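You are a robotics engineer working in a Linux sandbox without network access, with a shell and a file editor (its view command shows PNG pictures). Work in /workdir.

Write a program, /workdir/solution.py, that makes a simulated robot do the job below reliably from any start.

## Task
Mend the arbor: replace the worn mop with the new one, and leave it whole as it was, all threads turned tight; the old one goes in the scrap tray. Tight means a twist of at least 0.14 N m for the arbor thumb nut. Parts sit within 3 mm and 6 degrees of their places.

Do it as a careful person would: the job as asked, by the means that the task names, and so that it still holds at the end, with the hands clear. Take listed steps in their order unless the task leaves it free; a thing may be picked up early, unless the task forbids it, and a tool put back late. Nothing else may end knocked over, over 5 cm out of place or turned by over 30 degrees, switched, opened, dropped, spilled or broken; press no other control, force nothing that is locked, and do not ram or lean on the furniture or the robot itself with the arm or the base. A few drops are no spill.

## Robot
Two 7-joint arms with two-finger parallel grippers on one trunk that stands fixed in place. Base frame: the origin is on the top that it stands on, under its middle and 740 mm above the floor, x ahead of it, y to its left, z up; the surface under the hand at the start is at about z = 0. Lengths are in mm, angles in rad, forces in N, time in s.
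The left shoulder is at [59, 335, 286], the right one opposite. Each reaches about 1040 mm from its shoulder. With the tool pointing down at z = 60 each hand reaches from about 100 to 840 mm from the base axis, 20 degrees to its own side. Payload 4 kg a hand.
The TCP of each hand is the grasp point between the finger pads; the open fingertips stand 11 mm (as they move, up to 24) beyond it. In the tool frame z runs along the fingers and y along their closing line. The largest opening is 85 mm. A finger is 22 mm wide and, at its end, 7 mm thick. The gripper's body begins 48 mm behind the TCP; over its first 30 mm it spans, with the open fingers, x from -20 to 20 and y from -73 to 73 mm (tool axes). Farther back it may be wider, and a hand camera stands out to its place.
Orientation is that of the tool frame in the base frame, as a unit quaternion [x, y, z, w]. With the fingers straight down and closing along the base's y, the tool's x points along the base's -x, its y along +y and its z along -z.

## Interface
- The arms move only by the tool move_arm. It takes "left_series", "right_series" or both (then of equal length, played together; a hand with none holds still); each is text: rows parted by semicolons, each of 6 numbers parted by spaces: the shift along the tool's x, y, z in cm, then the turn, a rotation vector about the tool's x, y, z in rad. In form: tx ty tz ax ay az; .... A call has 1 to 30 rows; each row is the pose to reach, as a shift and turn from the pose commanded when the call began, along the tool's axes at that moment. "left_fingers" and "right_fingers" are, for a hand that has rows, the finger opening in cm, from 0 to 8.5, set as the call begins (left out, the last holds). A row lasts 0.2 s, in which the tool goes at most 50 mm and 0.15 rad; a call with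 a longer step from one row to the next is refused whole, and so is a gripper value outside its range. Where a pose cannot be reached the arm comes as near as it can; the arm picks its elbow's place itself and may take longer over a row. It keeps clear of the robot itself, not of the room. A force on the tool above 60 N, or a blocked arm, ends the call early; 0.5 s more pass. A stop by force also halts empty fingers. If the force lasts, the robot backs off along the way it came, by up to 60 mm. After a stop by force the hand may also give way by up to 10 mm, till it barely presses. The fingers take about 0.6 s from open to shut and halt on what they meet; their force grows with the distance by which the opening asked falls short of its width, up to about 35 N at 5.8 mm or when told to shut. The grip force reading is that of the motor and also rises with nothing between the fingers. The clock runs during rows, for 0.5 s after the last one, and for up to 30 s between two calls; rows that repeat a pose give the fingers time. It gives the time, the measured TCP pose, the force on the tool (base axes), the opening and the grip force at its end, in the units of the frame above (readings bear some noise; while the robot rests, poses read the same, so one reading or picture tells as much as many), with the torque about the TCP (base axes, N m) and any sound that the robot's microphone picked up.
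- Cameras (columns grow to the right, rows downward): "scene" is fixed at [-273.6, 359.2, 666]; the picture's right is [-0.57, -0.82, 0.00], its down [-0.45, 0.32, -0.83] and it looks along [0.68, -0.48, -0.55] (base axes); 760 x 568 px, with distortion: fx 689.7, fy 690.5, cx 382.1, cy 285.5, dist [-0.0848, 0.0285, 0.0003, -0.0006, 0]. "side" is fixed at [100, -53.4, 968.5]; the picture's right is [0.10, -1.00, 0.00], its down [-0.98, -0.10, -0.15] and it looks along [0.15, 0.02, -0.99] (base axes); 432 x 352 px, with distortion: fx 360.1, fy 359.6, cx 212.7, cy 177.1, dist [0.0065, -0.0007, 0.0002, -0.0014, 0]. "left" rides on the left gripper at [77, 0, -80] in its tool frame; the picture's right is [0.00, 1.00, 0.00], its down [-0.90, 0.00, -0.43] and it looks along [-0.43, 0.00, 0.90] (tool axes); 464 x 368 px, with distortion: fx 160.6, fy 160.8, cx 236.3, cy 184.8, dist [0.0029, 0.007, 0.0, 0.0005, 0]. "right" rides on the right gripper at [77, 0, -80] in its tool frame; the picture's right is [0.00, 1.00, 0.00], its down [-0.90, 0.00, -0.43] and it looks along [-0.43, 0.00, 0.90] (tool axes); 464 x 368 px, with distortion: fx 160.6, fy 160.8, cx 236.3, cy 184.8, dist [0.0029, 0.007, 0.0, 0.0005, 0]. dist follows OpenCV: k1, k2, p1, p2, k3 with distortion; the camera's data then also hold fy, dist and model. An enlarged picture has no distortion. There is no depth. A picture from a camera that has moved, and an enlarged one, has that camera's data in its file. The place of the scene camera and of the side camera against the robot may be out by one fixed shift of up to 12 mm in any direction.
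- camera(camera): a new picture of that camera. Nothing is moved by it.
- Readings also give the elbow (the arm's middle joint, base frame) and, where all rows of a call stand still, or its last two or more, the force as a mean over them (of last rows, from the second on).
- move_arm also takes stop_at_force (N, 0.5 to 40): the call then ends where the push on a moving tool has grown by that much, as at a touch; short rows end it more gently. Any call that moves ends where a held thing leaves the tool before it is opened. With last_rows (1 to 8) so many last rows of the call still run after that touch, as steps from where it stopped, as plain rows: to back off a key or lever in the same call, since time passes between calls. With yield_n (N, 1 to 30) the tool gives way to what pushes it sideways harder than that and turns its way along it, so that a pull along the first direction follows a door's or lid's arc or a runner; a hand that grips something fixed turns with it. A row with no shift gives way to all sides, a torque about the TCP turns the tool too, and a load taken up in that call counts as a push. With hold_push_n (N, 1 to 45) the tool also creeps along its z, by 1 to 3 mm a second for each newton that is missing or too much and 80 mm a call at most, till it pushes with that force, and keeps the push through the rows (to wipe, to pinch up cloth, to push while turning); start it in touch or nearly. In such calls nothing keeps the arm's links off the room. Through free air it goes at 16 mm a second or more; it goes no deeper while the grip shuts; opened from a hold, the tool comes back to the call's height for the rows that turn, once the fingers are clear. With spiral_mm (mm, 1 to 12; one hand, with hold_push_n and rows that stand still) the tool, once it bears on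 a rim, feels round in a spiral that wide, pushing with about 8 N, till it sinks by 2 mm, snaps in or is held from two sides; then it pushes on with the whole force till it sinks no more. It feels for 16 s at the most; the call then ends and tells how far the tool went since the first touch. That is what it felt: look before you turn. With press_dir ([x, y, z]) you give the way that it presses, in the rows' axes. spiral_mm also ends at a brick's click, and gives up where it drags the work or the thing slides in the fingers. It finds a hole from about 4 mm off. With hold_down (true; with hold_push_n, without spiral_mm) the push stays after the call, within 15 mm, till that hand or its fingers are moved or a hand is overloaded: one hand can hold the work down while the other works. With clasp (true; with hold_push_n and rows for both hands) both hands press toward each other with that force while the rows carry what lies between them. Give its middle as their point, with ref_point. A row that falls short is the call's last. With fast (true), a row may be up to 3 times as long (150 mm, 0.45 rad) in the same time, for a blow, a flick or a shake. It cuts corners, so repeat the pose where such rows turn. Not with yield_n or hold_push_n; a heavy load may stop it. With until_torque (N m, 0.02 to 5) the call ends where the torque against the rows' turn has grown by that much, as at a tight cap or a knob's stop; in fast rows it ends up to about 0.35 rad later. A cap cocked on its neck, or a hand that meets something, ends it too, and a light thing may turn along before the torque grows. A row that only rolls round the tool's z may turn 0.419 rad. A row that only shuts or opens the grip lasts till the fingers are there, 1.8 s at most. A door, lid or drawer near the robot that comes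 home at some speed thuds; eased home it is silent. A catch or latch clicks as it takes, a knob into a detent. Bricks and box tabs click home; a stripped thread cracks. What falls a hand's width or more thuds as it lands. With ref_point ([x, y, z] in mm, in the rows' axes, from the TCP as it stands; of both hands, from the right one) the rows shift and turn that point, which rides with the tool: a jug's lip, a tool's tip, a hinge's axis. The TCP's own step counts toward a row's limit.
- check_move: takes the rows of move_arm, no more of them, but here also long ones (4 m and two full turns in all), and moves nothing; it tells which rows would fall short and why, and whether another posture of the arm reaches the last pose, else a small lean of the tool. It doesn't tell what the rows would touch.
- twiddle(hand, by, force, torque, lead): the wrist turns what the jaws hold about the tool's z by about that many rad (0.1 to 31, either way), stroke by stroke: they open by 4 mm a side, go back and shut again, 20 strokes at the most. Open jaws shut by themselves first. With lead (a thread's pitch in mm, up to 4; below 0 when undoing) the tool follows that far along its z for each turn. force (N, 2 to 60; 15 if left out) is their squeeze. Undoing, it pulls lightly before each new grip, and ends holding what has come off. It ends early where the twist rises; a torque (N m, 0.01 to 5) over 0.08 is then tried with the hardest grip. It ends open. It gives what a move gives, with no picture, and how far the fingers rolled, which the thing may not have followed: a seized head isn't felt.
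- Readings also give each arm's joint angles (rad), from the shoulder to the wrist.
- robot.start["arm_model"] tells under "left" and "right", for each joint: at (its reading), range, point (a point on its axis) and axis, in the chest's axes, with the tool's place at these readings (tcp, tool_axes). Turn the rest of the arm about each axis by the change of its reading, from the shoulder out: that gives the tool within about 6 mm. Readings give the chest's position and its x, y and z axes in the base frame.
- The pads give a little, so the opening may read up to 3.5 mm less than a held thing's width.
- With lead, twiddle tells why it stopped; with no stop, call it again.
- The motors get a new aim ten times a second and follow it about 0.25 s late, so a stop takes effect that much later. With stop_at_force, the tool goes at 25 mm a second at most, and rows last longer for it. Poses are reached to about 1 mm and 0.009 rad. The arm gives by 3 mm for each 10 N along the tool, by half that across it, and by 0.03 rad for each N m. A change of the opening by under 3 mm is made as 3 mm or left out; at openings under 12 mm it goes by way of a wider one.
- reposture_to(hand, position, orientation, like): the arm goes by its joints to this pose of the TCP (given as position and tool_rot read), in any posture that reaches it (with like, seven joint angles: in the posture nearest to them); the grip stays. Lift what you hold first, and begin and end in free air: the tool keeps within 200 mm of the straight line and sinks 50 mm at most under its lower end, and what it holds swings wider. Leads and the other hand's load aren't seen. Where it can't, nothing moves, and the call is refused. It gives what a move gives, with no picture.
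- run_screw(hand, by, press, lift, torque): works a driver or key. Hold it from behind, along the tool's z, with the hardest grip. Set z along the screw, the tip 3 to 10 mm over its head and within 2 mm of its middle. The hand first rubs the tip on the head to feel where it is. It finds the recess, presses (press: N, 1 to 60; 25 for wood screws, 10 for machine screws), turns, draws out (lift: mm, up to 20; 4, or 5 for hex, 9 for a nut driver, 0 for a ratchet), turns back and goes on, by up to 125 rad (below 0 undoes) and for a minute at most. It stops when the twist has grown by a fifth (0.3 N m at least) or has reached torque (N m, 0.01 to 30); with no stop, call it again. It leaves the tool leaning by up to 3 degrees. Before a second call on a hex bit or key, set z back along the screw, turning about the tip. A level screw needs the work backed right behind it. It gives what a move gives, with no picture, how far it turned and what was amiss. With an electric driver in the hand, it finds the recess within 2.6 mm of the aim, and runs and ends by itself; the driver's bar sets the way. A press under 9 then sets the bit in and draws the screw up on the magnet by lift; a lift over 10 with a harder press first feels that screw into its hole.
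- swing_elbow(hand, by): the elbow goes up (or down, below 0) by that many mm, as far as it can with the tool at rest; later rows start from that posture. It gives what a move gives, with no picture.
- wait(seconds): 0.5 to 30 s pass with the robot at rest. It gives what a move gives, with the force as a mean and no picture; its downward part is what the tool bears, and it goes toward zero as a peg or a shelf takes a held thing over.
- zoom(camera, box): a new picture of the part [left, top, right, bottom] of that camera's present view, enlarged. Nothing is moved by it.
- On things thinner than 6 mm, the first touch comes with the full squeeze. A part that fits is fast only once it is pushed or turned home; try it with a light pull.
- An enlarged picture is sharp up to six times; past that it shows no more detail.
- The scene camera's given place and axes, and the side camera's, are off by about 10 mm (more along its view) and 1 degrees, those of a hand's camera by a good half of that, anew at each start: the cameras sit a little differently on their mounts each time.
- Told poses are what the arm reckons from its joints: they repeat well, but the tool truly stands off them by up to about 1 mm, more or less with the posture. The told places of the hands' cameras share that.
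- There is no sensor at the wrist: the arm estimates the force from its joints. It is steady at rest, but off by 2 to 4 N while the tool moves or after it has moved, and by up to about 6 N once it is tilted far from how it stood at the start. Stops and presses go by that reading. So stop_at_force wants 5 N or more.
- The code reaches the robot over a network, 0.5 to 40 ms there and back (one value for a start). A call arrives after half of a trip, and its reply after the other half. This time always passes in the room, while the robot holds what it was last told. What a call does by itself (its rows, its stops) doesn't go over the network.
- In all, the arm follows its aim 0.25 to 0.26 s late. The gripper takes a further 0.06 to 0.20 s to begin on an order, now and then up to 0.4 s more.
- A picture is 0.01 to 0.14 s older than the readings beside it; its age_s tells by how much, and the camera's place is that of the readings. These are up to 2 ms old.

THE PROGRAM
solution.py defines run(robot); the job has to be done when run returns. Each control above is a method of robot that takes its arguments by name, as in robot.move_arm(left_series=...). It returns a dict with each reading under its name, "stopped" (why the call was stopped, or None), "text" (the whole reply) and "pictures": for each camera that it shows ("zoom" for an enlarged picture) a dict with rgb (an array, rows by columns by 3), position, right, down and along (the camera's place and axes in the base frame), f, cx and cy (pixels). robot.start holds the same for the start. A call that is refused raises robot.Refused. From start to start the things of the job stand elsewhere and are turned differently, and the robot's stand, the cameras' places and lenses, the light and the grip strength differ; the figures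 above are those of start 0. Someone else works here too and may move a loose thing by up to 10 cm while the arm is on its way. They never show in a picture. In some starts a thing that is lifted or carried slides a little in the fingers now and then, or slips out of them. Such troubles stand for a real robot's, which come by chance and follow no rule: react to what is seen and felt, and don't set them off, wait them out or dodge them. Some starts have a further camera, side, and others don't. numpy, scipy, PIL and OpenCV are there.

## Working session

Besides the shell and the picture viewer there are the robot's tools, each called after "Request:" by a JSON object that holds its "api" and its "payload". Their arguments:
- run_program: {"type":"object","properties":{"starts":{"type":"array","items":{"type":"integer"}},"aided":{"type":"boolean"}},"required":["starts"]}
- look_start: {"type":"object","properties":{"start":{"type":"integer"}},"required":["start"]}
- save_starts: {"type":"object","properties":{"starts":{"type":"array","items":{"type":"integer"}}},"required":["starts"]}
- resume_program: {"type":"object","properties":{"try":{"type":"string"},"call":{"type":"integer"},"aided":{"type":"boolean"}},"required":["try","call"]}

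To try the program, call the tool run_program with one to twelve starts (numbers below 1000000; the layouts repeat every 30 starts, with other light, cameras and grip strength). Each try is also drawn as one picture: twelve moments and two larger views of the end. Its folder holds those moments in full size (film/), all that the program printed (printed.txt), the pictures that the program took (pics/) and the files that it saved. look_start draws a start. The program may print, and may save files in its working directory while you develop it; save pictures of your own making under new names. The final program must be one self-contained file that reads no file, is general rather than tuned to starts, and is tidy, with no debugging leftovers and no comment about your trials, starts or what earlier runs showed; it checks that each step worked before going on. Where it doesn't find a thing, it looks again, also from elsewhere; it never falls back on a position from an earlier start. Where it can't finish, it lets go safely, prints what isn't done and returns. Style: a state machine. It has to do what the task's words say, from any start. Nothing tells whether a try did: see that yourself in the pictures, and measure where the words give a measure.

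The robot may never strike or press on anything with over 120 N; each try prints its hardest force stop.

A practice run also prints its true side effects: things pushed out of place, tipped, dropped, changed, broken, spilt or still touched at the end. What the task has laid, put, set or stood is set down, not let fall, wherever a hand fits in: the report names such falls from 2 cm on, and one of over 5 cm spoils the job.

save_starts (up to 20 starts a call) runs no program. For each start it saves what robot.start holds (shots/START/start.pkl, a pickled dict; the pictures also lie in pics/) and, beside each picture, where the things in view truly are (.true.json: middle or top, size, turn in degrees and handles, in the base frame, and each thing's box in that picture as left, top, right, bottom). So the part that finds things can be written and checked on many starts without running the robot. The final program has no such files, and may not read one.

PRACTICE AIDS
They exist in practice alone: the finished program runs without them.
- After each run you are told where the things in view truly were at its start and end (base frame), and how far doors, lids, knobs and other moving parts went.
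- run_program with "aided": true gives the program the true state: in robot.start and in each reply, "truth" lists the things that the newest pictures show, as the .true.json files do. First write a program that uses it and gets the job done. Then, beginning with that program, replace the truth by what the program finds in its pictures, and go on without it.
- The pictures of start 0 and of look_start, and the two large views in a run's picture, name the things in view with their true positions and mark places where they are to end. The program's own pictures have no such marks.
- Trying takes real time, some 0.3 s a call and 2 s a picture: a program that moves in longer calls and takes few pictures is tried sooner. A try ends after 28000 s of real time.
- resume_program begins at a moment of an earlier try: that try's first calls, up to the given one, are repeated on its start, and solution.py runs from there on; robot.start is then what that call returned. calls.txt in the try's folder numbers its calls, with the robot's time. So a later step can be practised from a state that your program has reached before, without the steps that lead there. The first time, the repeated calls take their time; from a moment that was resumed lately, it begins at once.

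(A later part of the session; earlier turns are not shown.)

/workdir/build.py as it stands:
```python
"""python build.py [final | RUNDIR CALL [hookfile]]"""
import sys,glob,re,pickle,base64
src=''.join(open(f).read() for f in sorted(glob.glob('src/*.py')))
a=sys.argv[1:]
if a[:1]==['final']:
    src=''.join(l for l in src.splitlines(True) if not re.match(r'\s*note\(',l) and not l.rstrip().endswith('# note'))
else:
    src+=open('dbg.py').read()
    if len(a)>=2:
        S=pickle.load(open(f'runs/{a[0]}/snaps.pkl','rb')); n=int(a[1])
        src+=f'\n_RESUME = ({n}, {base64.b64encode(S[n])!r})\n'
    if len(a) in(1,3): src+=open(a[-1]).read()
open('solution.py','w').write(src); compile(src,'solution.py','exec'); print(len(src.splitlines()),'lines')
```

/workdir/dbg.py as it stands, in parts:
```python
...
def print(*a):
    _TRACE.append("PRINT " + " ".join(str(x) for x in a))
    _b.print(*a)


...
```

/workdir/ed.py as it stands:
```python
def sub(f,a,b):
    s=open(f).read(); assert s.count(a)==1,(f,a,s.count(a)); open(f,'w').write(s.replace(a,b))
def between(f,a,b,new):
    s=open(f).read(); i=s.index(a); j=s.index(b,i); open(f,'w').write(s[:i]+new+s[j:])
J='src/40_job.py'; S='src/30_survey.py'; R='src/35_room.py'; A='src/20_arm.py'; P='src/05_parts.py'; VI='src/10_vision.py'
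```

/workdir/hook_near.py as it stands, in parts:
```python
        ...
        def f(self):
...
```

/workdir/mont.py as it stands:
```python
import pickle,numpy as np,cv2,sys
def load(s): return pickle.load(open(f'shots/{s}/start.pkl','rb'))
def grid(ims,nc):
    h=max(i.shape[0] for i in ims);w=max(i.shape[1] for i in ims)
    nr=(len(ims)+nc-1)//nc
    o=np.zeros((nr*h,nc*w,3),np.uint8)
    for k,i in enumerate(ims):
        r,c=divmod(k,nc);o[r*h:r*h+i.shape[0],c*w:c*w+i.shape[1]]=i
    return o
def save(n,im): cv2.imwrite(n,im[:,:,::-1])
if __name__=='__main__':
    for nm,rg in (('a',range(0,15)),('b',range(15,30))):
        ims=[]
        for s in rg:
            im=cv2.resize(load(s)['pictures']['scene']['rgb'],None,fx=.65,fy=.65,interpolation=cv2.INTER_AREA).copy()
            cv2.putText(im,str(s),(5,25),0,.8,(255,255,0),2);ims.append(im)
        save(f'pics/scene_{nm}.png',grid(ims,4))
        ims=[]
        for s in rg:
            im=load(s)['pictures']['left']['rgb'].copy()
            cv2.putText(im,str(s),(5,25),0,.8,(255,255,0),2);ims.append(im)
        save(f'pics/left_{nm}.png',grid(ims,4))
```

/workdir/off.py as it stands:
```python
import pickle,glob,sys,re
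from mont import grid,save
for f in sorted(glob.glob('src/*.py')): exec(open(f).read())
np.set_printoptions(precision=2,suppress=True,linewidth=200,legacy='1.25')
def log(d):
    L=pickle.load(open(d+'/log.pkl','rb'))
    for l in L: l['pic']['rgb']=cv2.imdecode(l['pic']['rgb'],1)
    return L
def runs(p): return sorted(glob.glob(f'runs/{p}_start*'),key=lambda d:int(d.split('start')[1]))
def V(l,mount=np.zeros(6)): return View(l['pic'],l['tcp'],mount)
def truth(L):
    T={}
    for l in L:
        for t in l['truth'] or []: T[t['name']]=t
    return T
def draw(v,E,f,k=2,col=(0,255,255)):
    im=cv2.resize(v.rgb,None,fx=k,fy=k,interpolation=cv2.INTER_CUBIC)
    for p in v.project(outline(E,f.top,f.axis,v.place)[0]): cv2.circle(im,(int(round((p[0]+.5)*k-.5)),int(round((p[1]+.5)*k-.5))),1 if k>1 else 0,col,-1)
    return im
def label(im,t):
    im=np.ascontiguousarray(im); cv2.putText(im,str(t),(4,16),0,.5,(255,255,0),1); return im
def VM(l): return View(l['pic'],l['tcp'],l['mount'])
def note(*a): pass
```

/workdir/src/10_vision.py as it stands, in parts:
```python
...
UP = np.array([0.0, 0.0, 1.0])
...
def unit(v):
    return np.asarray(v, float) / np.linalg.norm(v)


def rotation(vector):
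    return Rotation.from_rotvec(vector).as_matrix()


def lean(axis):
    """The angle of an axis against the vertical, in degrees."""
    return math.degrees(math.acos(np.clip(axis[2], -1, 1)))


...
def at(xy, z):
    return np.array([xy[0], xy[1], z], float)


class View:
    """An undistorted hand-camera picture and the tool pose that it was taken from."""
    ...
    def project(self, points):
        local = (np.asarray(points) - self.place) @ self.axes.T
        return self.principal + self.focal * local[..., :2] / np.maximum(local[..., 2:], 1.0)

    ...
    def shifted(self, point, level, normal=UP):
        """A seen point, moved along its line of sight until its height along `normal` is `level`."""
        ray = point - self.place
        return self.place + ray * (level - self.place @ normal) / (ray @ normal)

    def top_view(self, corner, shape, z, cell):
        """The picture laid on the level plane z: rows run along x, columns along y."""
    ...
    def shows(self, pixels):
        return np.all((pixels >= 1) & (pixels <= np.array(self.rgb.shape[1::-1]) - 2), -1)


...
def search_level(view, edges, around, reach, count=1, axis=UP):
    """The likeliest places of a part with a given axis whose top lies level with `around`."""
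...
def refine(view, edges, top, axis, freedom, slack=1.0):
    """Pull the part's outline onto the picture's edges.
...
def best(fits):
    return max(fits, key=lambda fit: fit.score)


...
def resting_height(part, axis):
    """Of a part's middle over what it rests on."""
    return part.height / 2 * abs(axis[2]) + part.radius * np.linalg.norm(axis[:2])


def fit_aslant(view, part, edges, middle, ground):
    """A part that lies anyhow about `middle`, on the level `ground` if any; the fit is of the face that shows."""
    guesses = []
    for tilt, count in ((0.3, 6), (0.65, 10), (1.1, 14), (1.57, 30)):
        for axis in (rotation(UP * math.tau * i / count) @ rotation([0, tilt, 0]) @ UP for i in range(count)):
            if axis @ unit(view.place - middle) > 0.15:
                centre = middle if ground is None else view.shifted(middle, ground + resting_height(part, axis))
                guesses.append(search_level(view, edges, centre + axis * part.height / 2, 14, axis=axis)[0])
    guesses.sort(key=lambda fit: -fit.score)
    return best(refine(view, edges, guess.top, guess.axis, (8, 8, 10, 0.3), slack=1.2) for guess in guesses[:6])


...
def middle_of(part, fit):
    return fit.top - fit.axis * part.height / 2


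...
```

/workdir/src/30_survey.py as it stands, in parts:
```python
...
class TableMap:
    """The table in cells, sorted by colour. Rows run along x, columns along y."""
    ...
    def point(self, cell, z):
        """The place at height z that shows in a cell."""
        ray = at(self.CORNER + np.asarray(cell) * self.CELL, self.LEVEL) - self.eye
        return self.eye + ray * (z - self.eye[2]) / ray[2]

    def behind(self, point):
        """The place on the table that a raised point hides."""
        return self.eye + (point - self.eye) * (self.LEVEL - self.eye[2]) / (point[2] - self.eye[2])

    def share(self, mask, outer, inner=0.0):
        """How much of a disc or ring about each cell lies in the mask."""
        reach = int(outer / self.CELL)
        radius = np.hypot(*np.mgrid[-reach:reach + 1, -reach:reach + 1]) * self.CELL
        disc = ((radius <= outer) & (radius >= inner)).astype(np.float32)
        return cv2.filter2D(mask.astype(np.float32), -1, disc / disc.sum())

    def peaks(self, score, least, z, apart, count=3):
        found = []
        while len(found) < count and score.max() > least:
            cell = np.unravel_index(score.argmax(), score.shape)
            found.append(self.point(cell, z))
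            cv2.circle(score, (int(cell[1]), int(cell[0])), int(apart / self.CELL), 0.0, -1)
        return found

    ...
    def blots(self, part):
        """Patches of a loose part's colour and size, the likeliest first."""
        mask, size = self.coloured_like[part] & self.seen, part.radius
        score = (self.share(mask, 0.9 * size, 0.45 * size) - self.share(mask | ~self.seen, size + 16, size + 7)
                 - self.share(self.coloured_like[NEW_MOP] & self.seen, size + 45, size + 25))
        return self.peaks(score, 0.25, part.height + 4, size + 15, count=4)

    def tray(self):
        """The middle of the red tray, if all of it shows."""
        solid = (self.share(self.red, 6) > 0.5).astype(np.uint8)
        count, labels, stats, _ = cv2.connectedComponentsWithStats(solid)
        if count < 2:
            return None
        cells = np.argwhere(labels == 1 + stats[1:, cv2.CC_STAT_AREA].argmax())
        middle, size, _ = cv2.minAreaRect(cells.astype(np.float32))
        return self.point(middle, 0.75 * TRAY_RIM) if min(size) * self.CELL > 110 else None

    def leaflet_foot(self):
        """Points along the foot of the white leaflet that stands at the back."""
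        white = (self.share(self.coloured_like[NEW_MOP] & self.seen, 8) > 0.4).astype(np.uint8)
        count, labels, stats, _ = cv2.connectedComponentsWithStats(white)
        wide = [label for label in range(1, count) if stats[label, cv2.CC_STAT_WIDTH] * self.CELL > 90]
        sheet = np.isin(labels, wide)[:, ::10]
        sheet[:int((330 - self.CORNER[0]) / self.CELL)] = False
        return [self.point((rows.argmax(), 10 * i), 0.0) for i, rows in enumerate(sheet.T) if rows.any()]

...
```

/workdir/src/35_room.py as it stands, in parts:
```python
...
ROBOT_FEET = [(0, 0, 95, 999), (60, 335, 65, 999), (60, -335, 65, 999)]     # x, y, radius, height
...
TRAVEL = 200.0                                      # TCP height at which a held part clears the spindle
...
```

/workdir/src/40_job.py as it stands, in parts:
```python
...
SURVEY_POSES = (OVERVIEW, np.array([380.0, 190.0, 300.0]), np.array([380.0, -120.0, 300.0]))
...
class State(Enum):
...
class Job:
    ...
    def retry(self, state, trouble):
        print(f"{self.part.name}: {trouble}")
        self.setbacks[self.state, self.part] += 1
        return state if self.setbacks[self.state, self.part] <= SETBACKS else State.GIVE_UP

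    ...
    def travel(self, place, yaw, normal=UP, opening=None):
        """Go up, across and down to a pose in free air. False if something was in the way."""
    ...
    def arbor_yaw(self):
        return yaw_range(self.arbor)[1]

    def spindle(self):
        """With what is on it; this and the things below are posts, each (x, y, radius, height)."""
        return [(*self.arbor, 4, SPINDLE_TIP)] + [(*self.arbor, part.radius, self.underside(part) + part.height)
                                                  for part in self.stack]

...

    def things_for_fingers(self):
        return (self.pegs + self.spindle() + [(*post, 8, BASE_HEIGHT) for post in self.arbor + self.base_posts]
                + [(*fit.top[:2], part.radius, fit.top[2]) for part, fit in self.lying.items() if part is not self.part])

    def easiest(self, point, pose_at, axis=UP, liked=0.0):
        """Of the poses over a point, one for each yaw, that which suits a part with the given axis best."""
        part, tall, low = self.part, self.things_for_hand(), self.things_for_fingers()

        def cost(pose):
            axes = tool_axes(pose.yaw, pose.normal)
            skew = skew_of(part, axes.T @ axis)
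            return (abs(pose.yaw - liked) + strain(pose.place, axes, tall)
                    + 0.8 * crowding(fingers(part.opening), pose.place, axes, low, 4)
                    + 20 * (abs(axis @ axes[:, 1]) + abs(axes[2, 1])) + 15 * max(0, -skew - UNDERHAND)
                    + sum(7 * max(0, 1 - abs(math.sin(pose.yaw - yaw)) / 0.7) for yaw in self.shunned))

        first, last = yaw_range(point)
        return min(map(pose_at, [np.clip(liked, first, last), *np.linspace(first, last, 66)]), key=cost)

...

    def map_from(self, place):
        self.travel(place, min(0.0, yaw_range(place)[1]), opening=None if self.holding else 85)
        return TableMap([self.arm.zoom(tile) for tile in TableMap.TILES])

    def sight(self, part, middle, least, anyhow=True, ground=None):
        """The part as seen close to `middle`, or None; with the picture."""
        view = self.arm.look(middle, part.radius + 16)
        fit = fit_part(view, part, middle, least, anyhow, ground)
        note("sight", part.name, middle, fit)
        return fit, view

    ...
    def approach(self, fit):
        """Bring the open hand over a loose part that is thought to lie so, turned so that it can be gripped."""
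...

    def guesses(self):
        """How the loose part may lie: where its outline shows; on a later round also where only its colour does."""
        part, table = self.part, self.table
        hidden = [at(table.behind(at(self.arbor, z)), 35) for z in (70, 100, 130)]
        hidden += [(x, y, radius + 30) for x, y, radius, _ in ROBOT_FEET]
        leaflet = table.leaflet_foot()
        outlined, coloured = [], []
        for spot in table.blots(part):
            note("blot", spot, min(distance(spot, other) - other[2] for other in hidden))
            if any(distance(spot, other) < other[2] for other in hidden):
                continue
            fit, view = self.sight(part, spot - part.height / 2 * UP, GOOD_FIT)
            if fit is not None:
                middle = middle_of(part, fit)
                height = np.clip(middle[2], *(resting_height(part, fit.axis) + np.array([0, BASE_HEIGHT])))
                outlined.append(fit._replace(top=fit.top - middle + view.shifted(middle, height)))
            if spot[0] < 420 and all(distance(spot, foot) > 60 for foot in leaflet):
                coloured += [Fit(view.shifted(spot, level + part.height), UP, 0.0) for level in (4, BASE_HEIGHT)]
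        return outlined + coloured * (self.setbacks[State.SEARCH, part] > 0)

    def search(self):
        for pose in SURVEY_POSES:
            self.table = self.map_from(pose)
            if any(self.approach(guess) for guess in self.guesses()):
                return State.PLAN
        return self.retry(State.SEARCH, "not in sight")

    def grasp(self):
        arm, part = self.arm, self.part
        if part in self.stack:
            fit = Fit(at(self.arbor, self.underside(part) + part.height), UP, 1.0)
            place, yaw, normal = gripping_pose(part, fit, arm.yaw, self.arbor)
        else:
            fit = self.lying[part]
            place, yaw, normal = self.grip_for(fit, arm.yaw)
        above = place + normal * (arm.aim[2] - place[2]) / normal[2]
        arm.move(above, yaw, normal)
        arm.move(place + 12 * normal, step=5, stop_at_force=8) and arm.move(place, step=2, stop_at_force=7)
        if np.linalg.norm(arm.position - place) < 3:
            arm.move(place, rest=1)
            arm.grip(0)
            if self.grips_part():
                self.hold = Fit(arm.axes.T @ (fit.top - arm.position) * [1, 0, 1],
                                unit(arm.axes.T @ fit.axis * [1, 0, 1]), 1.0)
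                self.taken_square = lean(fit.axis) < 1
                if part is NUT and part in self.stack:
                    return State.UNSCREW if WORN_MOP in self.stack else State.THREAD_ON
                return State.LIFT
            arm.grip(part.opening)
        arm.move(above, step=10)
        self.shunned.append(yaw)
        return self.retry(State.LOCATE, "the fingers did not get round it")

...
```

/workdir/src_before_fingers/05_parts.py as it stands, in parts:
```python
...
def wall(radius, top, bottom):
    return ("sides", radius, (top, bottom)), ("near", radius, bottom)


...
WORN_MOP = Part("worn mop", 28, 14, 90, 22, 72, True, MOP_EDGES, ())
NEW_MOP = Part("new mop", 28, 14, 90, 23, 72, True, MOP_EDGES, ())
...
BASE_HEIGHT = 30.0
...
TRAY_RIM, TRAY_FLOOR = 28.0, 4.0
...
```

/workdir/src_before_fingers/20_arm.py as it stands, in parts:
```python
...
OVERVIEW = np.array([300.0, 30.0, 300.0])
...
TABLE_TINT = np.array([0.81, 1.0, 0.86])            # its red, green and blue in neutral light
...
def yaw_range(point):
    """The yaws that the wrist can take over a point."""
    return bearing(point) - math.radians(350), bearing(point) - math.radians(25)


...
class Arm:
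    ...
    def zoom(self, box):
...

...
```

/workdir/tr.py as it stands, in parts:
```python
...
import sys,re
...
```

```bash
cd /workdir && echo 311; python tr.py 035_start311 177 215 | grep -v "^#" | cut -c1-170; echo 301; python tr.py 035_start301 215 236 | cut -c1-170; echo 322; grep -n "DROP\|MOVED" runs/035_start322/trace.txt | head; echo 309; python tr.py 035_start309 458 476 | cut -c1-190
```

```text
311
NOTE fits worn mop [(0.31, 0, False)]
NOTE sight worn mop [316.41 -27.06  97.  ] None
PRINT worn mop: it slipped out
STATE SEARCH worn mop after 177
NOTE blot [296.51 237.31  18.  ] 160.89
NOTE fits worn mop [(0.32, 0, False), (0.46, 14, False)]
NOTE sight worn mop [296.51 237.31  11.  ] None
NOTE blot [280.86  12.29  18.  ] 37.11
NOTE fits worn mop [(0.3, 0, False), (0.3, 40, False)]
NOTE sight worn mop [280.86  12.29  11.  ] None
NOTE blot [292.39 234.91  18.  ] 158.02
NOTE fits worn mop [(0.32, 0, False)]
NOTE sight worn mop [292.39 234.91  11.  ] None
NOTE blot [298.25 236.02  18.  ] 163.00
NOTE fits worn mop [(0.33, 0, False), (0.33, 36, False)]
NOTE sight worn mop [298.25 236.02  11.  ] None
PRINT worn mop: not in sight
NOTE blot [296.52 237.3   18.  ] 160.90
NOTE fits worn mop [(0.35, 0, False), (0.45, 15, False)]
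NOTE sight worn mop [296.52 237.3   11.  ] None
NOTE blot [ 93.02 329.26  18.  ] -61.49
NOTE blot [  91.06 -310.58   18.  ] -55.48
NOTE fits worn mop [(0.89, 0, False)]
NOTE colours worn mop 0.89 7.10 2.35
NOTE sight worn mop [296.52 237.3   11.  ] None
NOTE fits worn mop [(0.86, 0, False)]
NOTE colours worn mop 0.86 6.88 2.17
NOTE sight worn mop [296.52 237.3   11.  ] None
NOTE fits worn mop [(0.12, 0, False)]
NOTE sight worn mop [291.7  222.02  37.  ] None
301
#215 {f8.5} [379.6, -119.3, 300.1] yaw 0.1 lean 0.3 F [0.2, 0.3, -1.6] gap 85.2 0.1
NOTE blot [243.34  46.36  18.  ] 58.03
NOTE fits new mop [(0.15, 0, False), (0.34, 91, False)]
NOTE sight new mop [243.34  46.36  11.  ] None
PRINT new mop: not in sight
#219 {f8.5} [300.0, 30.5, 299.5] yaw -0.0 lean 0.3 F [-0.9, -0.9, -0.6] gap 85.2 0.1
#220 {f8.5} [300.2, 30.1, 299.7] yaw -0.0 lean 0.3 F [-0.8, -0.9, -0.4] gap 85.2 0.1
NOTE blot [257.24  35.93  18.  ] 58.26
NOTE fits new mop [(0.27, 0, False), (0.59, 70, False)]
NOTE colours new mop 0.59 5.92 2.49
NOTE sight new mop [257.24  35.93  11.  ] ([251.3   39.24  23.39] [-0.88  0.32  0.34] 0.59)
NOTE blot [ 443.07 -192.94   18.  ] 201.00
NOTE fits new mop [(0.13, 0, False), (0.38, 106, False)]
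NOTE sight new mop [ 443.07 -192.94   11.  ] None
#225 {f7.2} [257.1, 36.7, 199.8] yaw -17.2 lean 0.3 F [0.4, -1.2, -1.0] gap 72.0 0.1
#226 {sf12, f7.2} [256.9, 37.2, 91.0] yaw -17.2 lean 0.4 F [-0.5, -0.6, -0.4] gap 72.0 0.1
#227 {f7.2} [257.0, 37.3, 91.0] yaw -17.2 lean 0.4 F [-0.4, -0.6, -0.4] gap 72.0 0.1
NOTE fits new mop [(0.45, 0, False), (0.47, 66, False)]
NOTE sight new mop [256.74  36.89  28.71] None
#229 {f7.2} [257.0, 37.4, 90.9] yaw -17.2 lean 0.3 F [-0.5, -0.3, -1.1] gap 72.0 0.1
NOTE fits new mop [(0.47, 0, False), (0.47, 23, False)]
NOTE sight new mop [256.74  36.89  28.71] None
#231 {f7.2} [257.6, 36.1, 73.1] yaw -18.2 lean 0.3 F [-0.7, -1.2, 0.8] gap 72.0 0.0
NOTE fits new mop [(0.44, 0, False), (0.81, 73, False)]
NOTE colours new mop 0.81 5.98 2.30
NOTE sight new mop [257.24  35.93  11.  ] ([251.31  39.25  31.51] [-0.9   0.34  0.29] 0.81)
STATE LOCATE new mop after 232
#233 {f7.2} [257.5, 36.4, 90.7] yaw -18.2 lean 0.1 F [1.1, -0.4, -0.8] gap 72.0 0.0
NOTE fits new mop [(0.45, 0, False), (0.46, 23, False)]
NOTE sight new mop [257.97  36.76  28.83] None
#235 {f7.2} [257.8, 36.7, 90.5] yaw -17.2 lean 0.1 F [0.4, -0.3, -0.9] gap 72.0 0.0
NOTE fits new mop [(0.46, 0, False), (0.47, 23, False)]
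NOTE sight new mop [257.97  36.76  28.83] None
PRINT new mop: not where it was
STATE SEARCH new mop after 236
322
142:PRINT DROP collar d=35 arbor [247.03  17.4 ]
143:MOVED arbor collar [213.0, 28.0, 161.0] -> [-5.0, 174.0, 9.0] tilt 90
309
#458 {f4.4} [267.8, -217.9, 199.8] yaw -100.9 lean 1.3 F [0.3, -0.8, 0.9] gap 44.4 0.1
#459 {sf12, f4.4} [267.2, -217.9, 73.2] yaw -100.7 lean 1.4 F [-0.7, -0.9, 0.7] gap 44.4 0.0
#460 {f4.4} [267.5, -217.7, 73.5] yaw -100.7 lean 1.4 F [-0.7, -0.9, 0.8] gap 44.4 0.0
NOTE fits thumb nut [(0.74, 0, False), (0.51, 0, True), (0.55, 61, True)]
NOTE colours thumb nut 0.74 6.82 1.15
NOTE sight thumb nut [ 266.72 -218.47   11.69] ([ 265.95 -214.59   21.88] [-0. -0.  1.] 0.74)
STATE LOCATE thumb nut after 461
#462 {f4.4} [266.8, -214.4, 76.2] yaw -100.5 lean 1.3 F [-0.7, -0.7, -0.2] gap 44.4 0.0
NOTE fits thumb nut [(0.76, 0, False), (0.51, 0, True), (0.55, 62, True)]
NOTE colours thumb nut 0.76 6.72 1.07
NOTE sight thumb nut [ 265.87 -215.     14.08] ([ 266.01 -214.49   22.33] [-0. -0.  1.] 0.76)
STATE GRASP thumb nut after 463
#464  [266.3, -213.3, 75.9] yaw -100.5 lean 0.7 F [-0.3, -1.0, 0.4] gap 44.4 0.0
#465 {sf8} [265.5, -213.3, 48.2] yaw -100.4 lean 0.7 F [0.5, -1.9, 1.5] gap 44.4 0.1
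#466 {sf7} [266.5, -213.8, 40.1] yaw -100.4 lean 0.7 F [0.3, -1.3, 2.4] gap 44.4 0.3 STOP row 7: force [('wor', [266.0, -217.0, 11.0], -135.0, 0)]
#467  [266.3, -213.1, 76.0] yaw -100.5 lean 0.7 F [-0.2, -0.3, -0.3] gap 44.4 0.0
PRINT thumb nut: the fingers did not get round it
STATE LOCATE thumb nut after 467
#468  [266.0, -212.7, 199.5] yaw -100.5 lean 0.6 F [0.3, -0.9, -0.4] gap 44.4 0.0
#469 {f4.4} [266.6, -213.2, 199.6] yaw -149.6 lean 0.7 F [-0.4, -0.7, 1.3] gap 44.4 0.1
#470 {sf12, f4.4} [266.7, -213.1, 78.9] yaw -149.6 lean 0.8 F [-0.3, -0.7, 0.4] gap 44.4 0.1
#471 {f4.4} [266.6, -213.0, 78.8] yaw -149.6 lean 0.8 F [-0.3, -0.6, 0.0] gap 44.4 0.0
NOTE fits thumb nut [(0.75, 0, False), (0.52, 0, True), (0.56, 62, True)]
NOTE colours thumb nut 0.75 6.71 0.97
NOTE sight thumb nut [ 266.17 -213.6    17.  ] ([ 267.01 -215.91   22.  ] [-0. -0.  1.] 0.75)
STATE GRASP thumb nut after 472
#473  [267.1, -216.1, 78.6] yaw -150.1 lean 0.8 F [-0.3, -0.6, 0.0] gap 44.4 0.0
#474 {sf8} [266.9, -216.4, 45.2] yaw -150.0 lean 0.8 F [0.4, -0.3, -0.3] gap 44.4 0.0
#475 {sf7} [267.0, -216.0, 40.0] yaw -150.1 lean 0.8 F [-0.5, -0.8, 8.6] gap 44.4 0.2 STOP row 6: force [('wor', [265.0, -217.0, 11.0], -135.0, 0)]
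#476  [267.2, -215.5, 79.3] yaw -150.1 lean 0.8 F [-1.1, 0.3, -0.7] gap 44.4 0.0
PRINT thumb nut: the fingers did not get round it
STATE LOCATE thumb nut after 476
```

```bash
cd /workdir && cat > t32.py <<'EOF'
from off import *
ims=[]
for d,n in (('035_start311',177),('035_start322',128),('035_start324',104),('035_start301',193)):
    L=log('runs/'+d); ls=[(i,l) for i,l in enumerate(L) if l['state'][0]=='SEARCH' and 'map_from' in l['who']][:6]
    print(d,[i for i,l in ls])
    arb=np.array(truth(L)['polishing arbor']['centre'])
    for k in (0,2,4):
        best_=None
        for i,l in ls[k:k+2]:
            v=VM(l); top,seen=v.top_view(arb[:2]-130,(325,325),20,0.8)
            top=top*seen[...,None]
            best_=top if best_ is None else np.where(seen[...,None],top,best_)
        ims.append(label(np.clip(best_*1.5,0,255).astype(np.uint8)[::-1,::-1],d))
save('pics/log.png',grid(ims,6))
EOF
python t32.py
```

```text
035_start311 [19, 20, 27, 28, 31, 32]
035_start322 [17, 18, 21, 22, 27, 28]
035_start324 [15, 16, 17, 18, 22, 23]
035_start301 [23, 24, 30, 31, 36, 37]
```

View /workdir/pics/log.png

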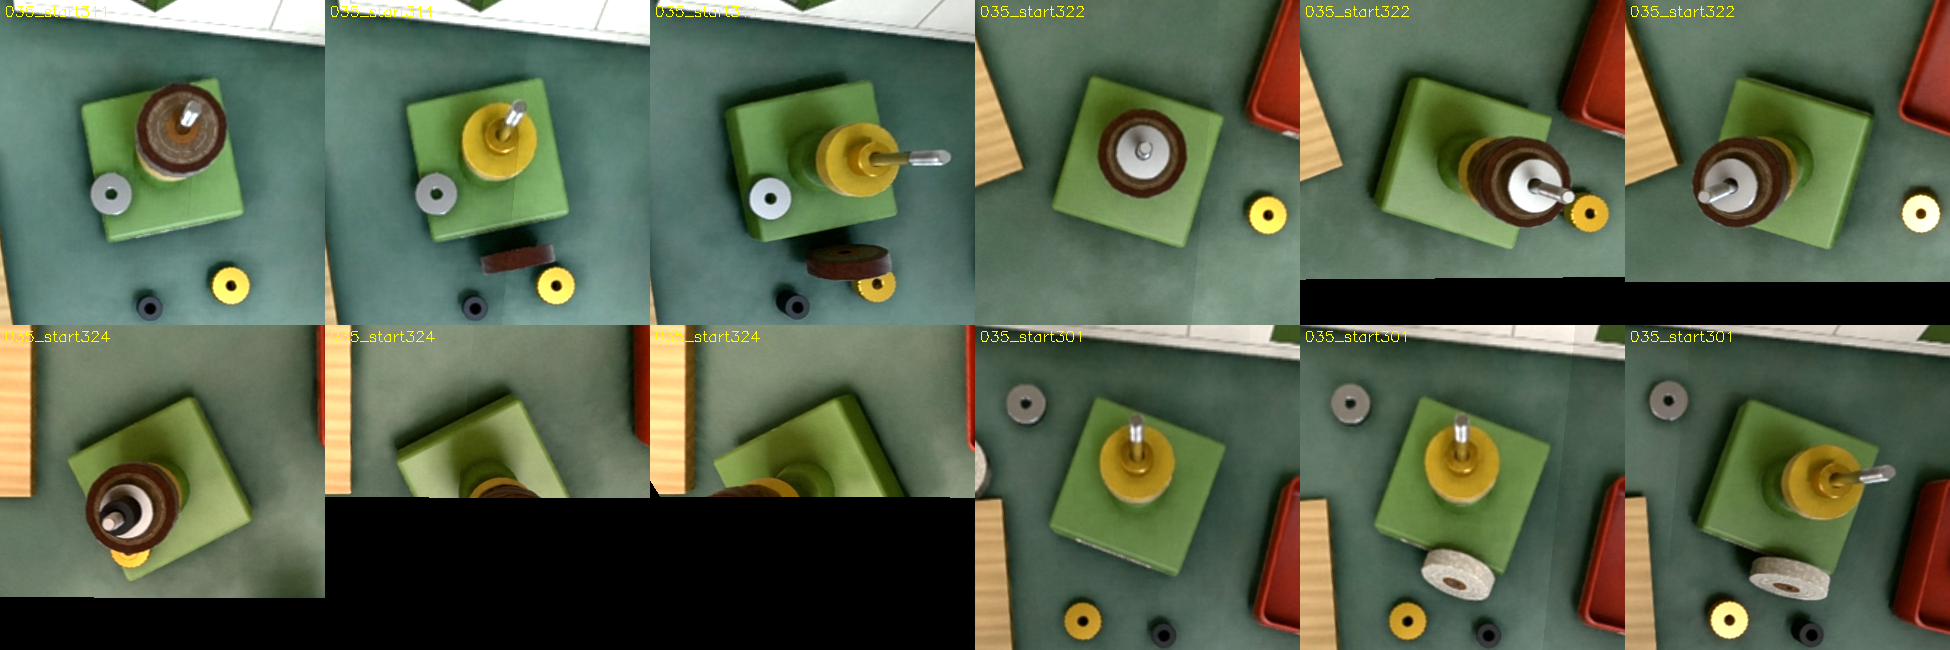

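```bash
cd /workdir && cat > t33.py <<'EOF'
from off import *
import time
def fit_aslant2(view, part, edges, middle, ground, tilts, slack, keep):
    guesses = []
    for tilt, count in tilts:
        for axis in (rotation(UP * math.tau * i / count) @ rotation([0, tilt, 0]) @ UP for i in range(count)):
            if axis @ unit(view.place - middle) > 0.15:
                centre = middle if ground is None else view.shifted(middle, ground + resting_height(part, axis))
                guesses.append(search_level(view, edges, centre + axis * part.height / 2, 14, axis=axis)[0])
    guesses.sort(key=lambda fit: -fit.score)
    return best(refine(view, edges, guess.top, guess.axis, (8, 8, 10, 0.3), slack=slack) for guess in guesses[:keep])
cases=[]
for d,name,part,rng in (('035_start301','new mop',NEW_MOP,range(23,62)),('035_start311','worn mop',WORN_MOP,range(27,34)),('034_start301','worn mop',WORN_MOP,range(34,44)),('035_start305','worn mop',WORN_MOP,range(18,30)),('035_start303','new mop',NEW_MOP,range(20,50))):
    L=log('runs/'+d); T={}
    for i,l in enumerate(L):
        for t in l['truth'] or []: T[t['name']]=t
        if i in rng and l['state'][1]==name and l['state'][0] in('SEARCH','LOCATE'):
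            t=T[name]; c=np.array(t['centre']); v=VM(l)
            if t['tilt']>20 and v.shows(v.project(c+np.array([[25,0,0],[-25,0,0],[0,25,0],[0,-25,0]]))).all() and 'map_from' not in l['who']: cases.append((d,i,part,v,c,t['tilt']))
A=((0.3, 6), (0.65, 10), (1.1, 14), (1.57, 30)); B=((0.3, 8), (0.6, 14), (0.95, 20), (1.27,24), (1.57, 30))
for d,i,part,v,c,tilt in cases:
    out=[]
    for tilts,slack,keep,w in ((A,1.2,6,()),(A,2.5,6,()),(B,1.2,6,()),(B,2,6,()),(B,2,6,wall(27.9,0.6,13.4))):
        t0=time.time(); f=fit_aslant2(v,part,part.edges+w,c,0.0,tilts,slack,keep)
        out.append('%.2f/%d/%.0f(%.1fs)'%(f.score,lean(f.axis),np.linalg.norm(middle_of(part,f)-c),time.time()-t0))
    print(d,i,tilt,round(v.tcp[2]),out)
EOF
python t33.py
```

```text
035_start301 32 73 300 ['0.58/60/13(0.5s)', '0.75/73/2(0.5s)', '0.75/73/2(1.0s)', '0.76/80/12(1.0s)', '0.75/73/1(1.3s)']
035_start301 34 73 91 ['0.50/63/4(0.8s)', '0.80/73/1(0.8s)', '0.82/73/1(1.4s)', '0.81/73/1(1.4s)', '0.80/73/1(1.8s)']
035_start301 35 73 91 ['0.51/64/5(0.9s)', '0.80/73/1(0.9s)', '0.82/73/1(1.4s)', '0.80/73/1(1.4s)', '0.80/73/1(1.9s)']
035_start301 38 73 299 ['0.52/67/7(0.8s)', '0.79/73/1(0.8s)', '0.79/73/2(1.3s)', '0.79/73/1(1.3s)', '0.79/73/1(1.7s)']
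035_start301 43 73 300 ['0.92/74/16(0.8s)', '0.97/75/16(0.8s)', '0.41/90/8(1.3s)', '0.41/93/14(1.3s)', '0.43/91/6(1.8s)']
035_start301 46 73 300 ['0.59/60/13(0.5s)', '0.74/73/1(0.5s)', '0.75/73/1(1.1s)', '0.77/80/12(1.1s)', '0.76/73/1(1.3s)']
035_start301 48 73 91 ['0.49/22/10(0.8s)', '0.81/72/0(0.8s)', '0.83/72/0(1.4s)', '0.82/72/0(1.4s)', '0.81/72/0(2.0s)']
035_start301 49 73 91 ['0.78/71/0(0.8s)', '0.82/73/1(0.9s)', '0.83/73/1(1.4s)', '0.82/73/1(1.4s)', '0.82/73/0(2.0s)']
035_start301 50 73 73 ['0.86/73/1(0.9s)', '0.84/73/1(0.9s)', '0.85/73/1(1.5s)', '0.85/73/1(1.5s)', '0.81/73/1(2.0s)']
035_start301 51 73 91 ['0.49/23/10(0.8s)', '0.81/73/0(0.8s)', '0.83/73/0(1.4s)', '0.82/73/0(1.4s)', '0.81/73/0(1.9s)']
035_start301 52 73 90 ['0.50/23/10(0.8s)', '0.80/73/1(0.9s)', '0.82/73/1(1.4s)', '0.81/73/1(1.4s)', '0.80/73/0(2.0s)']
035_start301 55 73 300 ['0.59/60/13(0.5s)', '0.74/73/2(0.5s)', '0.74/73/2(1.0s)', '0.75/80/16(1.0s)', '0.74/73/1(1.3s)']
035_start301 57 73 91 ['0.50/64/5(0.9s)', '0.83/73/1(0.9s)', '0.84/73/1(1.6s)', '0.83/73/1(1.8s)', '0.83/73/1(2.2s)']
035_start301 58 73 91 ['0.49/64/5(0.9s)', '0.80/73/1(0.9s)', '0.82/73/1(1.4s)', '0.81/73/1(1.3s)', '0.81/73/1(2.0s)']
035_start301 59 73 72 ['0.85/72/1(1.0s)', '0.84/72/1(1.0s)', '0.85/72/1(1.7s)', '0.84/72/1(1.7s)', '0.81/72/1(2.4s)']
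035_start301 60 73 91 ['0.50/64/5(0.9s)', '0.82/72/1(0.9s)', '0.84/72/1(1.7s)', '0.83/72/1(1.7s)', '0.82/73/1(2.2s)']
035_start301 61 73 91 ['0.76/70/1(0.9s)', '0.81/73/0(0.9s)', '0.83/73/0(1.5s)', '0.82/73/0(1.5s)', '0.82/73/0(2.2s)']
034_start301 36 35 300 ['0.74/56/12(0.7s)', '0.75/56/13(0.6s)', '0.75/56/13(1.1s)', '0.75/56/13(1.1s)', '0.74/31/0(1.4s)']
034_start301 38 35 82 ['0.83/31/1(1.0s)', '0.80/32/2(1.0s)', '0.83/36/2(1.7s)', '0.82/32/2(1.6s)', '0.74/33/4(2.3s)']
034_start301 39 35 83 ['0.52/34/1(1.0s)', '0.50/32/1(1.0s)', '0.52/33/1(1.6s)', '0.50/32/1(1.5s)', '0.54/31/1(2.0s)']
034_start301 40 35 83 ['0.52/34/1(0.8s)', '0.50/32/1(0.8s)', '0.52/33/1(1.3s)', '0.51/32/1(1.3s)', '0.55/32/1(1.9s)']
034_start301 43 35 299 ['0.72/31/3(0.6s)', '0.73/56/11(0.6s)', '0.74/55/12(1.0s)', '0.74/55/12(1.0s)', '0.73/31/0(1.2s)']
035_start305 23 37 300 ['0.68/33/1(0.6s)', '0.69/32/5(0.6s)', '0.69/33/1(0.9s)', '0.68/33/1(0.9s)', '0.71/33/3(1.1s)']
035_start305 24 37 83 ['0.47/35/2(0.8s)', '0.46/35/2(0.8s)', '0.48/35/1(1.4s)', '0.48/35/1(1.5s)', '0.48/37/1(2.1s)']
035_start305 25 37 83 ['0.77/34/1(0.9s)', '0.76/34/1(0.9s)', '0.78/33/1(1.5s)', '0.77/33/1(1.6s)', '0.70/36/1(2.3s)']
035_start305 26 37 84 ['0.75/34/1(0.9s)', '0.73/34/1(0.9s)', '0.77/39/2(1.5s)', '0.75/33/1(1.5s)', '0.67/36/1(2.3s)']
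035_start303 42 37 300 ['0.76/68/18(0.7s)', '0.82/69/17(0.7s)', '0.68/37/2(1.1s)', '0.67/37/2(1.1s)', '0.73/37/2(1.4s)']
035_start303 46 37 300 ['0.79/36/1(0.8s)', '0.78/36/1(0.8s)', '0.79/36/2(1.4s)', '0.78/36/1(1.4s)', '0.80/37/1(1.8s)']
035_start303 49 37 84 ['0.84/31/0(0.9s)', '0.83/31/0(0.8s)', '0.83/31/1(1.5s)', '0.82/32/0(1.4s)', '0.67/37/3(2.2s)']
```

```bash
cd /workdir && cat > /tmp/e.py <<'EOF'
import sys; sys.path.insert(0,'/workdir')
from ed import *
sub(VI,'''    return best(refine(view, edges, guess.top, guess.axis, (8, 8, 10, 0.3), slack=1.2) for guess in guesses[:6])''',
'''    return best(refine(view, edges, guess.top, guess.axis, (8, 8, 10, 0.3), slack=max(1.2, 0.085 * part.radius))
                for guess in guesses[:6])''')
between(S,'    def tray(self):','    def leaflet_foot(self):','''    def tray_corners(self):
        """The corners of the red tray's rim, if all of it shows."""
        solid = (self.share(self.red, 6) > 0.5).astype(np.uint8)
        count, labels, stats, _ = cv2.connectedComponentsWithStats(solid)
        if count < 2:
            return []
        cells = np.argwhere(labels == 1 + stats[1:, cv2.CC_STAT_AREA].argmax())
        box = cv2.minAreaRect(cells.astype(np.float32))
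        return [self.point(corner, 0.75 * TRAY_RIM) for corner in cv2.boxPoints(box)] * (min(box[1]) * self.CELL > 110)

    def tray(self):
        corners = self.tray_corners()
        return np.mean(corners, 0) if corners else None

    def tray_posts(self):
        """The x and y of posts all round the tray's rim."""
        corners = self.tray_corners()
        return [post[:2] for a, b in zip(corners, corners[1:] + corners[:1]) for post in np.linspace(a, b, 12)]

''')
sub(S,'return self.peaks(score, 0.25, part.height + 4, size + 15, count=4)','return self.peaks(score, 0.15, part.height + 4, size + 15, count=4)')
between(J,'    def things_for_fingers(self):','    def easiest(','''    def things_for_fingers(self):
        things = self.pegs + self.spindle() + [(*post, 8, BASE_HEIGHT) for post in self.arbor + self.base_posts]
        return things + [(*post, 3, TRAY_RIM) for post in self.table.tray_posts()] + self.other_loose_parts()

    def other_loose_parts(self):
        return [(*fit.top[:2], part.radius, fit.top[2]) for part, fit in self.lying.items() if part is not self.part]

''')
between(J,'    def map_from(self, place):','    def sight(self','''    def map_from(self, place, yaw=0.0):
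        self.travel(place, min(yaw, yaw_range(place)[1]), opening=None if self.holding else 85)
        return TableMap([self.arm.zoom(tile) for tile in TableMap.TILES])

''')
between(J,'    def guesses(self):','        leaflet = ','''    def guesses(self, table):
        """How the loose part may lie: where its outline shows; on a later round also where only its colour does."""
        part = self.part
        hidden = [at(table.behind(at(self.arbor, z)), 30) for z in (70, 100, 130)] + self.other_loose_parts()
        hidden += [(x, y, radius + 30) for x, y, radius, _ in ROBOT_FEET]
''')
sub(J,'leaflet = table.leaflet_foot()','leaflet = self.table.leaflet_foot()')
between(J,'    def search(self):','    def grasp(self):','''    def search(self):
        """Look over the whole table, then behind the stack from all sides, then from the table's ends."""
        round_arbor = [(at(self.arbor, TRAVEL + 30), self.arbor_yaw() - turn) for turn in (0.5, 2.6, 4.7)]
        self.table = table = self.map_from(OVERVIEW)
        for pose in [None, *round_arbor, *zip(SURVEY_POSES[1:])]:
            if pose is not None:
                table = self.map_from(*pose)
            if any(self.approach(guess) for guess in self.guesses(table)):
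                return State.PLAN
        return self.retry(State.SEARCH, "not in sight")

''')
EOF
python /tmp/e.py && python build.py && cat > t34.py <<'EOF'
from off import *
for p in ('035',):
  for d in runs(p):
    L=log(d); T=truth(L[:14])
    ls=[l for l in L if l['state'][0]=='CALIBRATE' and 'map_from' in l['who']][:2]
    t=np.median(ls[0]['pic']['rgb'],(0,1))+1; g=TABLE_TINT*t[1]/t
    m=TableMap([View(dict(l['pic'],rgb=l['pic']['rgb']*g),l['tcp'],l['mount']) for l in ls])
    t=T['scrap tray']; C=np.array(m.tray_corners())
    loc=(C-t['centre'])@rotation(UP*np.radians(t['yaw']))
    print(d[5:],t['size'],np.round(loc[:,:2]).tolist())
EOF
python t34.py; python tr.py 035_start303 362 388 | cut -c1-190;  python tr.py 035_start309 430 452 | cut -c1-190
```

```text
1558 lines
035_start301 [130.0, 120.0, 28.0] [[69.0, -61.0], [70.0, 63.0], [-69.0, 64.0], [-69.0, -60.0]]
035_start303 [130.0, 120.0, 28.0] [[-66.0, -61.0], [70.0, -61.0], [70.0, 64.0], [-66.0, 63.0]]
035_start305 [130.0, 120.0, 28.0] [[69.0, -61.0], [69.0, 61.0], [-69.0, 61.0], [-69.0, -61.0]]
035_start309 [130.0, 120.0, 28.0] [[72.0, -59.0], [71.0, 65.0], [-72.0, 64.0], [-72.0, -60.0]]
035_start311 [130.0, 120.0, 28.0] [[71.0, -61.0], [72.0, 63.0], [-74.0, 65.0], [-75.0, -59.0]]
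035_start318 [130.0, 120.0, 28.0] [[71.0, -65.0], [72.0, 63.0], [-68.0, 64.0], [-69.0, -64.0]]
035_start322 [130.0, 120.0, 28.0] [[70.0, -63.0], [70.0, 64.0], [-68.0, 64.0], [-68.0, -63.0]]
035_start324 [130.0, 120.0, 28.0] [[68.0, -62.0], [70.0, 60.0], [-64.0, 62.0], [-66.0, -60.0]]
#362 {sf12, f4.4} [274.7, -9.2, 68.8] yaw 11.3 lean 0.3 F [1.0, -0.3, 1.0] gap 43.9 0.0
#363 {f4.4} [274.7, -9.2, 68.9] yaw 11.3 lean 0.3 F [1.1, -0.2, 0.9] gap 43.9 0.1
NOTE fits thumb nut [(0.76, 0, False), (0.61, 0, True), (0.63, 18, True)]
NOTE colours thumb nut 0.76 8.98 1.01
NOTE sight thumb nut [274.76  -9.48   7.  ] ([274.06  -9.71  15.22] [-0.  0.  1.] 0.76)
STATE GRASP thumb nut after 364
#365  [274.7, -9.2, 68.9] yaw 11.3 lean 0.3 F [0.9, -0.2, 1.0] gap 43.9 0.0
#366 {sf8} [274.7, -9.7, 37.9] yaw 11.3 lean 0.3 F [0.6, 0.2, 0.5] gap 43.9 0.1   [('nut', [275.0, -10.0, 7.0], -114.0, 0)]
#367 {sf7} [274.7, -9.2, 25.9] yaw 11.3 lean 0.3 F [-0.9, 0.7, 0.2] gap 43.9 0.0   [('nut', [275.0, -10.0, 7.0], -114.0, 0)]
#368  [274.7, -9.2, 25.9] yaw 11.3 lean 0.3 F [-0.8, 0.6, 0.1] gap 43.9 0.1   [('nut', [275.0, -10.0, 7.0], -114.0, 0)]
MOVED worn mop [262.0, -93.0, 11.0] -> [265.0, -89.0, 11.0] tilt 0
MOVED scrap tray [261.0, -94.0, 14.0] -82.0 -> [264.0, -92.0, 14.0] -78.0
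#369 t600.1 grip {f0.0} [274.3, -9.5, 27.1] yaw 11.6 lean 0.2 F [0.5, 0.9, 5.7] gap 32.8 42.3   [('nut', [274.0, -8.0, 7.0], -115.0, 0)]
#370 t601.0 grip {f4.4} [274.7, -9.0, 25.9] yaw 11.6 lean 0.2 F [0.0, 0.6, 3.7] gap 43.9 0.2   [('nut', [274.0, -8.0, 7.0], -115.0, 0)]
#371  [274.5, -9.1, 68.9] yaw 11.6 lean 0.0 F [-0.2, 0.3, -0.4] gap 43.9 0.0
PRINT thumb nut: the fingers did not get round it
STATE LOCATE thumb nut after 371
#372  [274.1, -9.5, 200.2] yaw 11.6 lean 0.1 F [0.6, 0.6, -0.7] gap 43.9 0.1
#373 {f4.4} [274.1, -8.8, 199.7] yaw -93.4 lean 0.1 F [0.8, 1.1, 2.0] gap 43.9 0.1
#374 {sf12, f4.4} [274.0, -10.0, 68.6] yaw -93.3 lean 0.3 F [1.1, 0.0, 0.6] gap 43.9 0.0
#375 {f4.4} [274.2, -9.8, 69.0] yaw -93.3 lean 0.3 F [1.2, -0.1, 0.7] gap 43.9 0.0
NOTE fits thumb nut [(0.76, 0, False), (0.6, 0, True), (0.56, 12, True)]
NOTE colours thumb nut 0.76 9.34 1.01
NOTE sight thumb nut [274.7   -9.54   7.  ] ([273.4   -7.23  15.3 ] [0. 0. 1.] 0.76)
STATE GRASP thumb nut after 376
#377  [273.6, -7.2, 69.2] yaw -93.3 lean 0.1 F [1.2, 0.0, -0.2] gap 43.9 0.0
#378 {sf8} [274.4, -7.7, 50.1] yaw -93.8 lean 0.3 F [0.2, 2.2, 1.2] gap 43.9 0.0 STOP row 7: force
#379  [272.9, -8.9, 68.5] yaw -93.8 lean 0.3 F [1.5, 0.6, -1.0] gap 43.9 0.0
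PRINT thumb nut: the fingers did not get round it
STATE LOCATE thumb nut after 379
#380  [272.8, -8.0, 200.1] yaw -93.8 lean 0.4 F [0.8, 1.2, 0.0] gap 43.9 0.0
#381 {f4.4} [273.1, -7.5, 199.4] yaw 146.8 lean 0.2 F [0.5, 1.8, 0.8] gap 43.9 0.1
#382 {sf12, f4.4} [273.4, -8.4, 68.3] yaw 146.8 lean 0.2 F [0.5, -0.3, 1.0] gap 43.9 0.1
#383 {f4.4} [273.4, -8.3, 68.7] yaw 146.8 lean 0.2 F [0.4, -0.1, 1.1] gap 43.9 0.0
NOTE fits thumb nut [(0.67, 0, False), (0.47, 0, True), (0.5, 11, True)]
NOTE colours thumb nut 0.67 8.54 0.88
NOTE sight thumb nut [273.4   -7.92   7.  ] ([273.88  -8.35  15.08] [0. 0. 1.] 0.67)
STATE GRASP thumb nut after 384
#385  [273.4, -8.3, 68.6] yaw 146.8 lean 0.2 F [0.2, -0.2, 1.0] gap 43.9 0.1
#386 {sf8} [273.9, -8.0, 50.0] yaw 146.8 lean 0.2 F [0.5, -0.8, 1.9] gap 43.9 0.1 STOP row 7: force
#387  [273.6, -8.0, 68.8] yaw 146.8 lean 0.1 F [-0.1, 1.7, -0.8] gap 43.9 0.0
PRINT thumb nut: the fingers did not get round it
STATE LOCATE thumb nut after 387
#388  [273.2, -8.7, 200.2] yaw 146.8 lean 0.1 F [2.1, 0.8, -1.8] gap 43.9 0.1
NOTE fits thumb nut [(0.43, 0, False)]
NOTE colours thumb nut 0.43 -1.74 4.30
NOTE sight thumb nut [228.85 -31.52 143.5 ] None
PRINT thumb nut: it slipped out
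STATE SEARCH thumb nut after 430
#431 {f8.5} [300.4, 30.6, 299.9] yaw -0.0 lean 0.5 F [-0.2, -1.7, 0.9] gap 85.2 0.0
#432 {f8.5} [300.2, 30.4, 299.8] yaw -0.0 lean 0.1 F [-0.3, -1.9, 0.8] gap 85.2 0.1
NOTE blot [233.68 407.88  18.  ] 93.35
NOTE fits thumb nut [(0.31, 0, False), (0.3, 0, True), (0.38, 34, True)]
NOTE sight thumb nut [233.68 407.88  11.  ] None
NOTE blot [263.05 398.09  18.  ] 117.63
NOTE fits thumb nut [(0.37, 0, False), (0.3, 0, True)]
NOTE sight thumb nut [263.05 398.09  11.  ] None
NOTE blot [202.35 -22.93  18.  ] -0.57
NOTE blot [284.59 423.55  18.  ] 146.42
NOTE fits thumb nut [(0.41, 0, False), (0.44, 30, False), (0.33, 0, True), (0.37, 94, True)]
NOTE sight thumb nut [284.59 423.55  11.  ] None
#438 {f8.5} [380.2, 190.4, 300.0] yaw 0.1 lean 0.1 F [-0.6, -1.3, -0.1] gap 85.2 0.2
#439 {f8.5} [380.4, 190.0, 300.1] yaw -0.0 lean 0.2 F [-0.7, -1.2, -0.5] gap 85.2 0.0
NOTE blot [200.1  -33.31  18.  ] 6.79
NOTE fits thumb nut [(0.48, 0, False), (0.51, 44, False), (0.43, 0, True), (0.57, 39, True)]
NOTE colours thumb nut 0.57 8.79 1.11
NOTE sight thumb nut [200.1  -33.31  11.  ] ([202.94 -33.89  19.7 ] [ 0.55 -0.31 -0.78] 0.57)
NOTE blot [278.44 583.55  18.  ] 235.90
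NOTE fits thumb nut [(0.2, 0, False), (0.22, 0, True), (0.24, 24, True)]
NOTE sight thumb nut [278.44 583.55  11.  ] None
NOTE blot [305.85 550.26  18.  ] 231.77
NOTE fits thumb nut [(0.27, 0, False), (0.26, 0, True)]
NOTE sight thumb nut [305.85 550.26  11.  ] None
NOTE blot [266.69 405.35  18.  ] 123.33
NOTE fits thumb nut [(0.32, 0, False), (0.43, 34, False), (0.28, 0, True), (0.37, 94, True)]
NOTE sight thumb nut [266.69 405.35  11.  ] None
#446 {f4.4} [172.0, -32.6, 200.6] yaw 32.3 lean 25.9 F [0.2, -0.1, -1.5] gap 44.4 0.0
#447 {sf12, f4.4} [171.5, -31.9, 80.8] yaw 32.1 lean 25.8 F [-0.4, 0.3, -0.7] gap 44.4 0.0
#448 {f4.4} [171.6, -32.0, 80.7] yaw 32.1 lean 25.8 F [-0.3, 0.3, -0.7] gap 44.4 0.0
NOTE fits thumb nut [(0.32, 0, False), (0.35, 18, False), (0.29, 0, True), (0.34, 16, True)]
NOTE sight thumb nut [199.09 -31.75  25.15] None
#450 {f4.4} [171.6, -32.0, 80.7] yaw 32.1 lean 25.8 F [-0.4, 0.3, -0.7] gap 44.4 0.0
NOTE fits thumb nut [(0.31, 0, False), (0.36, 18, False), (0.28, 0, True), (0.35, 16, True)]
NOTE sight thumb nut [199.09 -31.75  25.15] None
#452  [171.3, -32.2, 200.1] yaw 32.2 lean 25.7 F [0.2, -0.2, -0.9] gap 44.4 0.1
```

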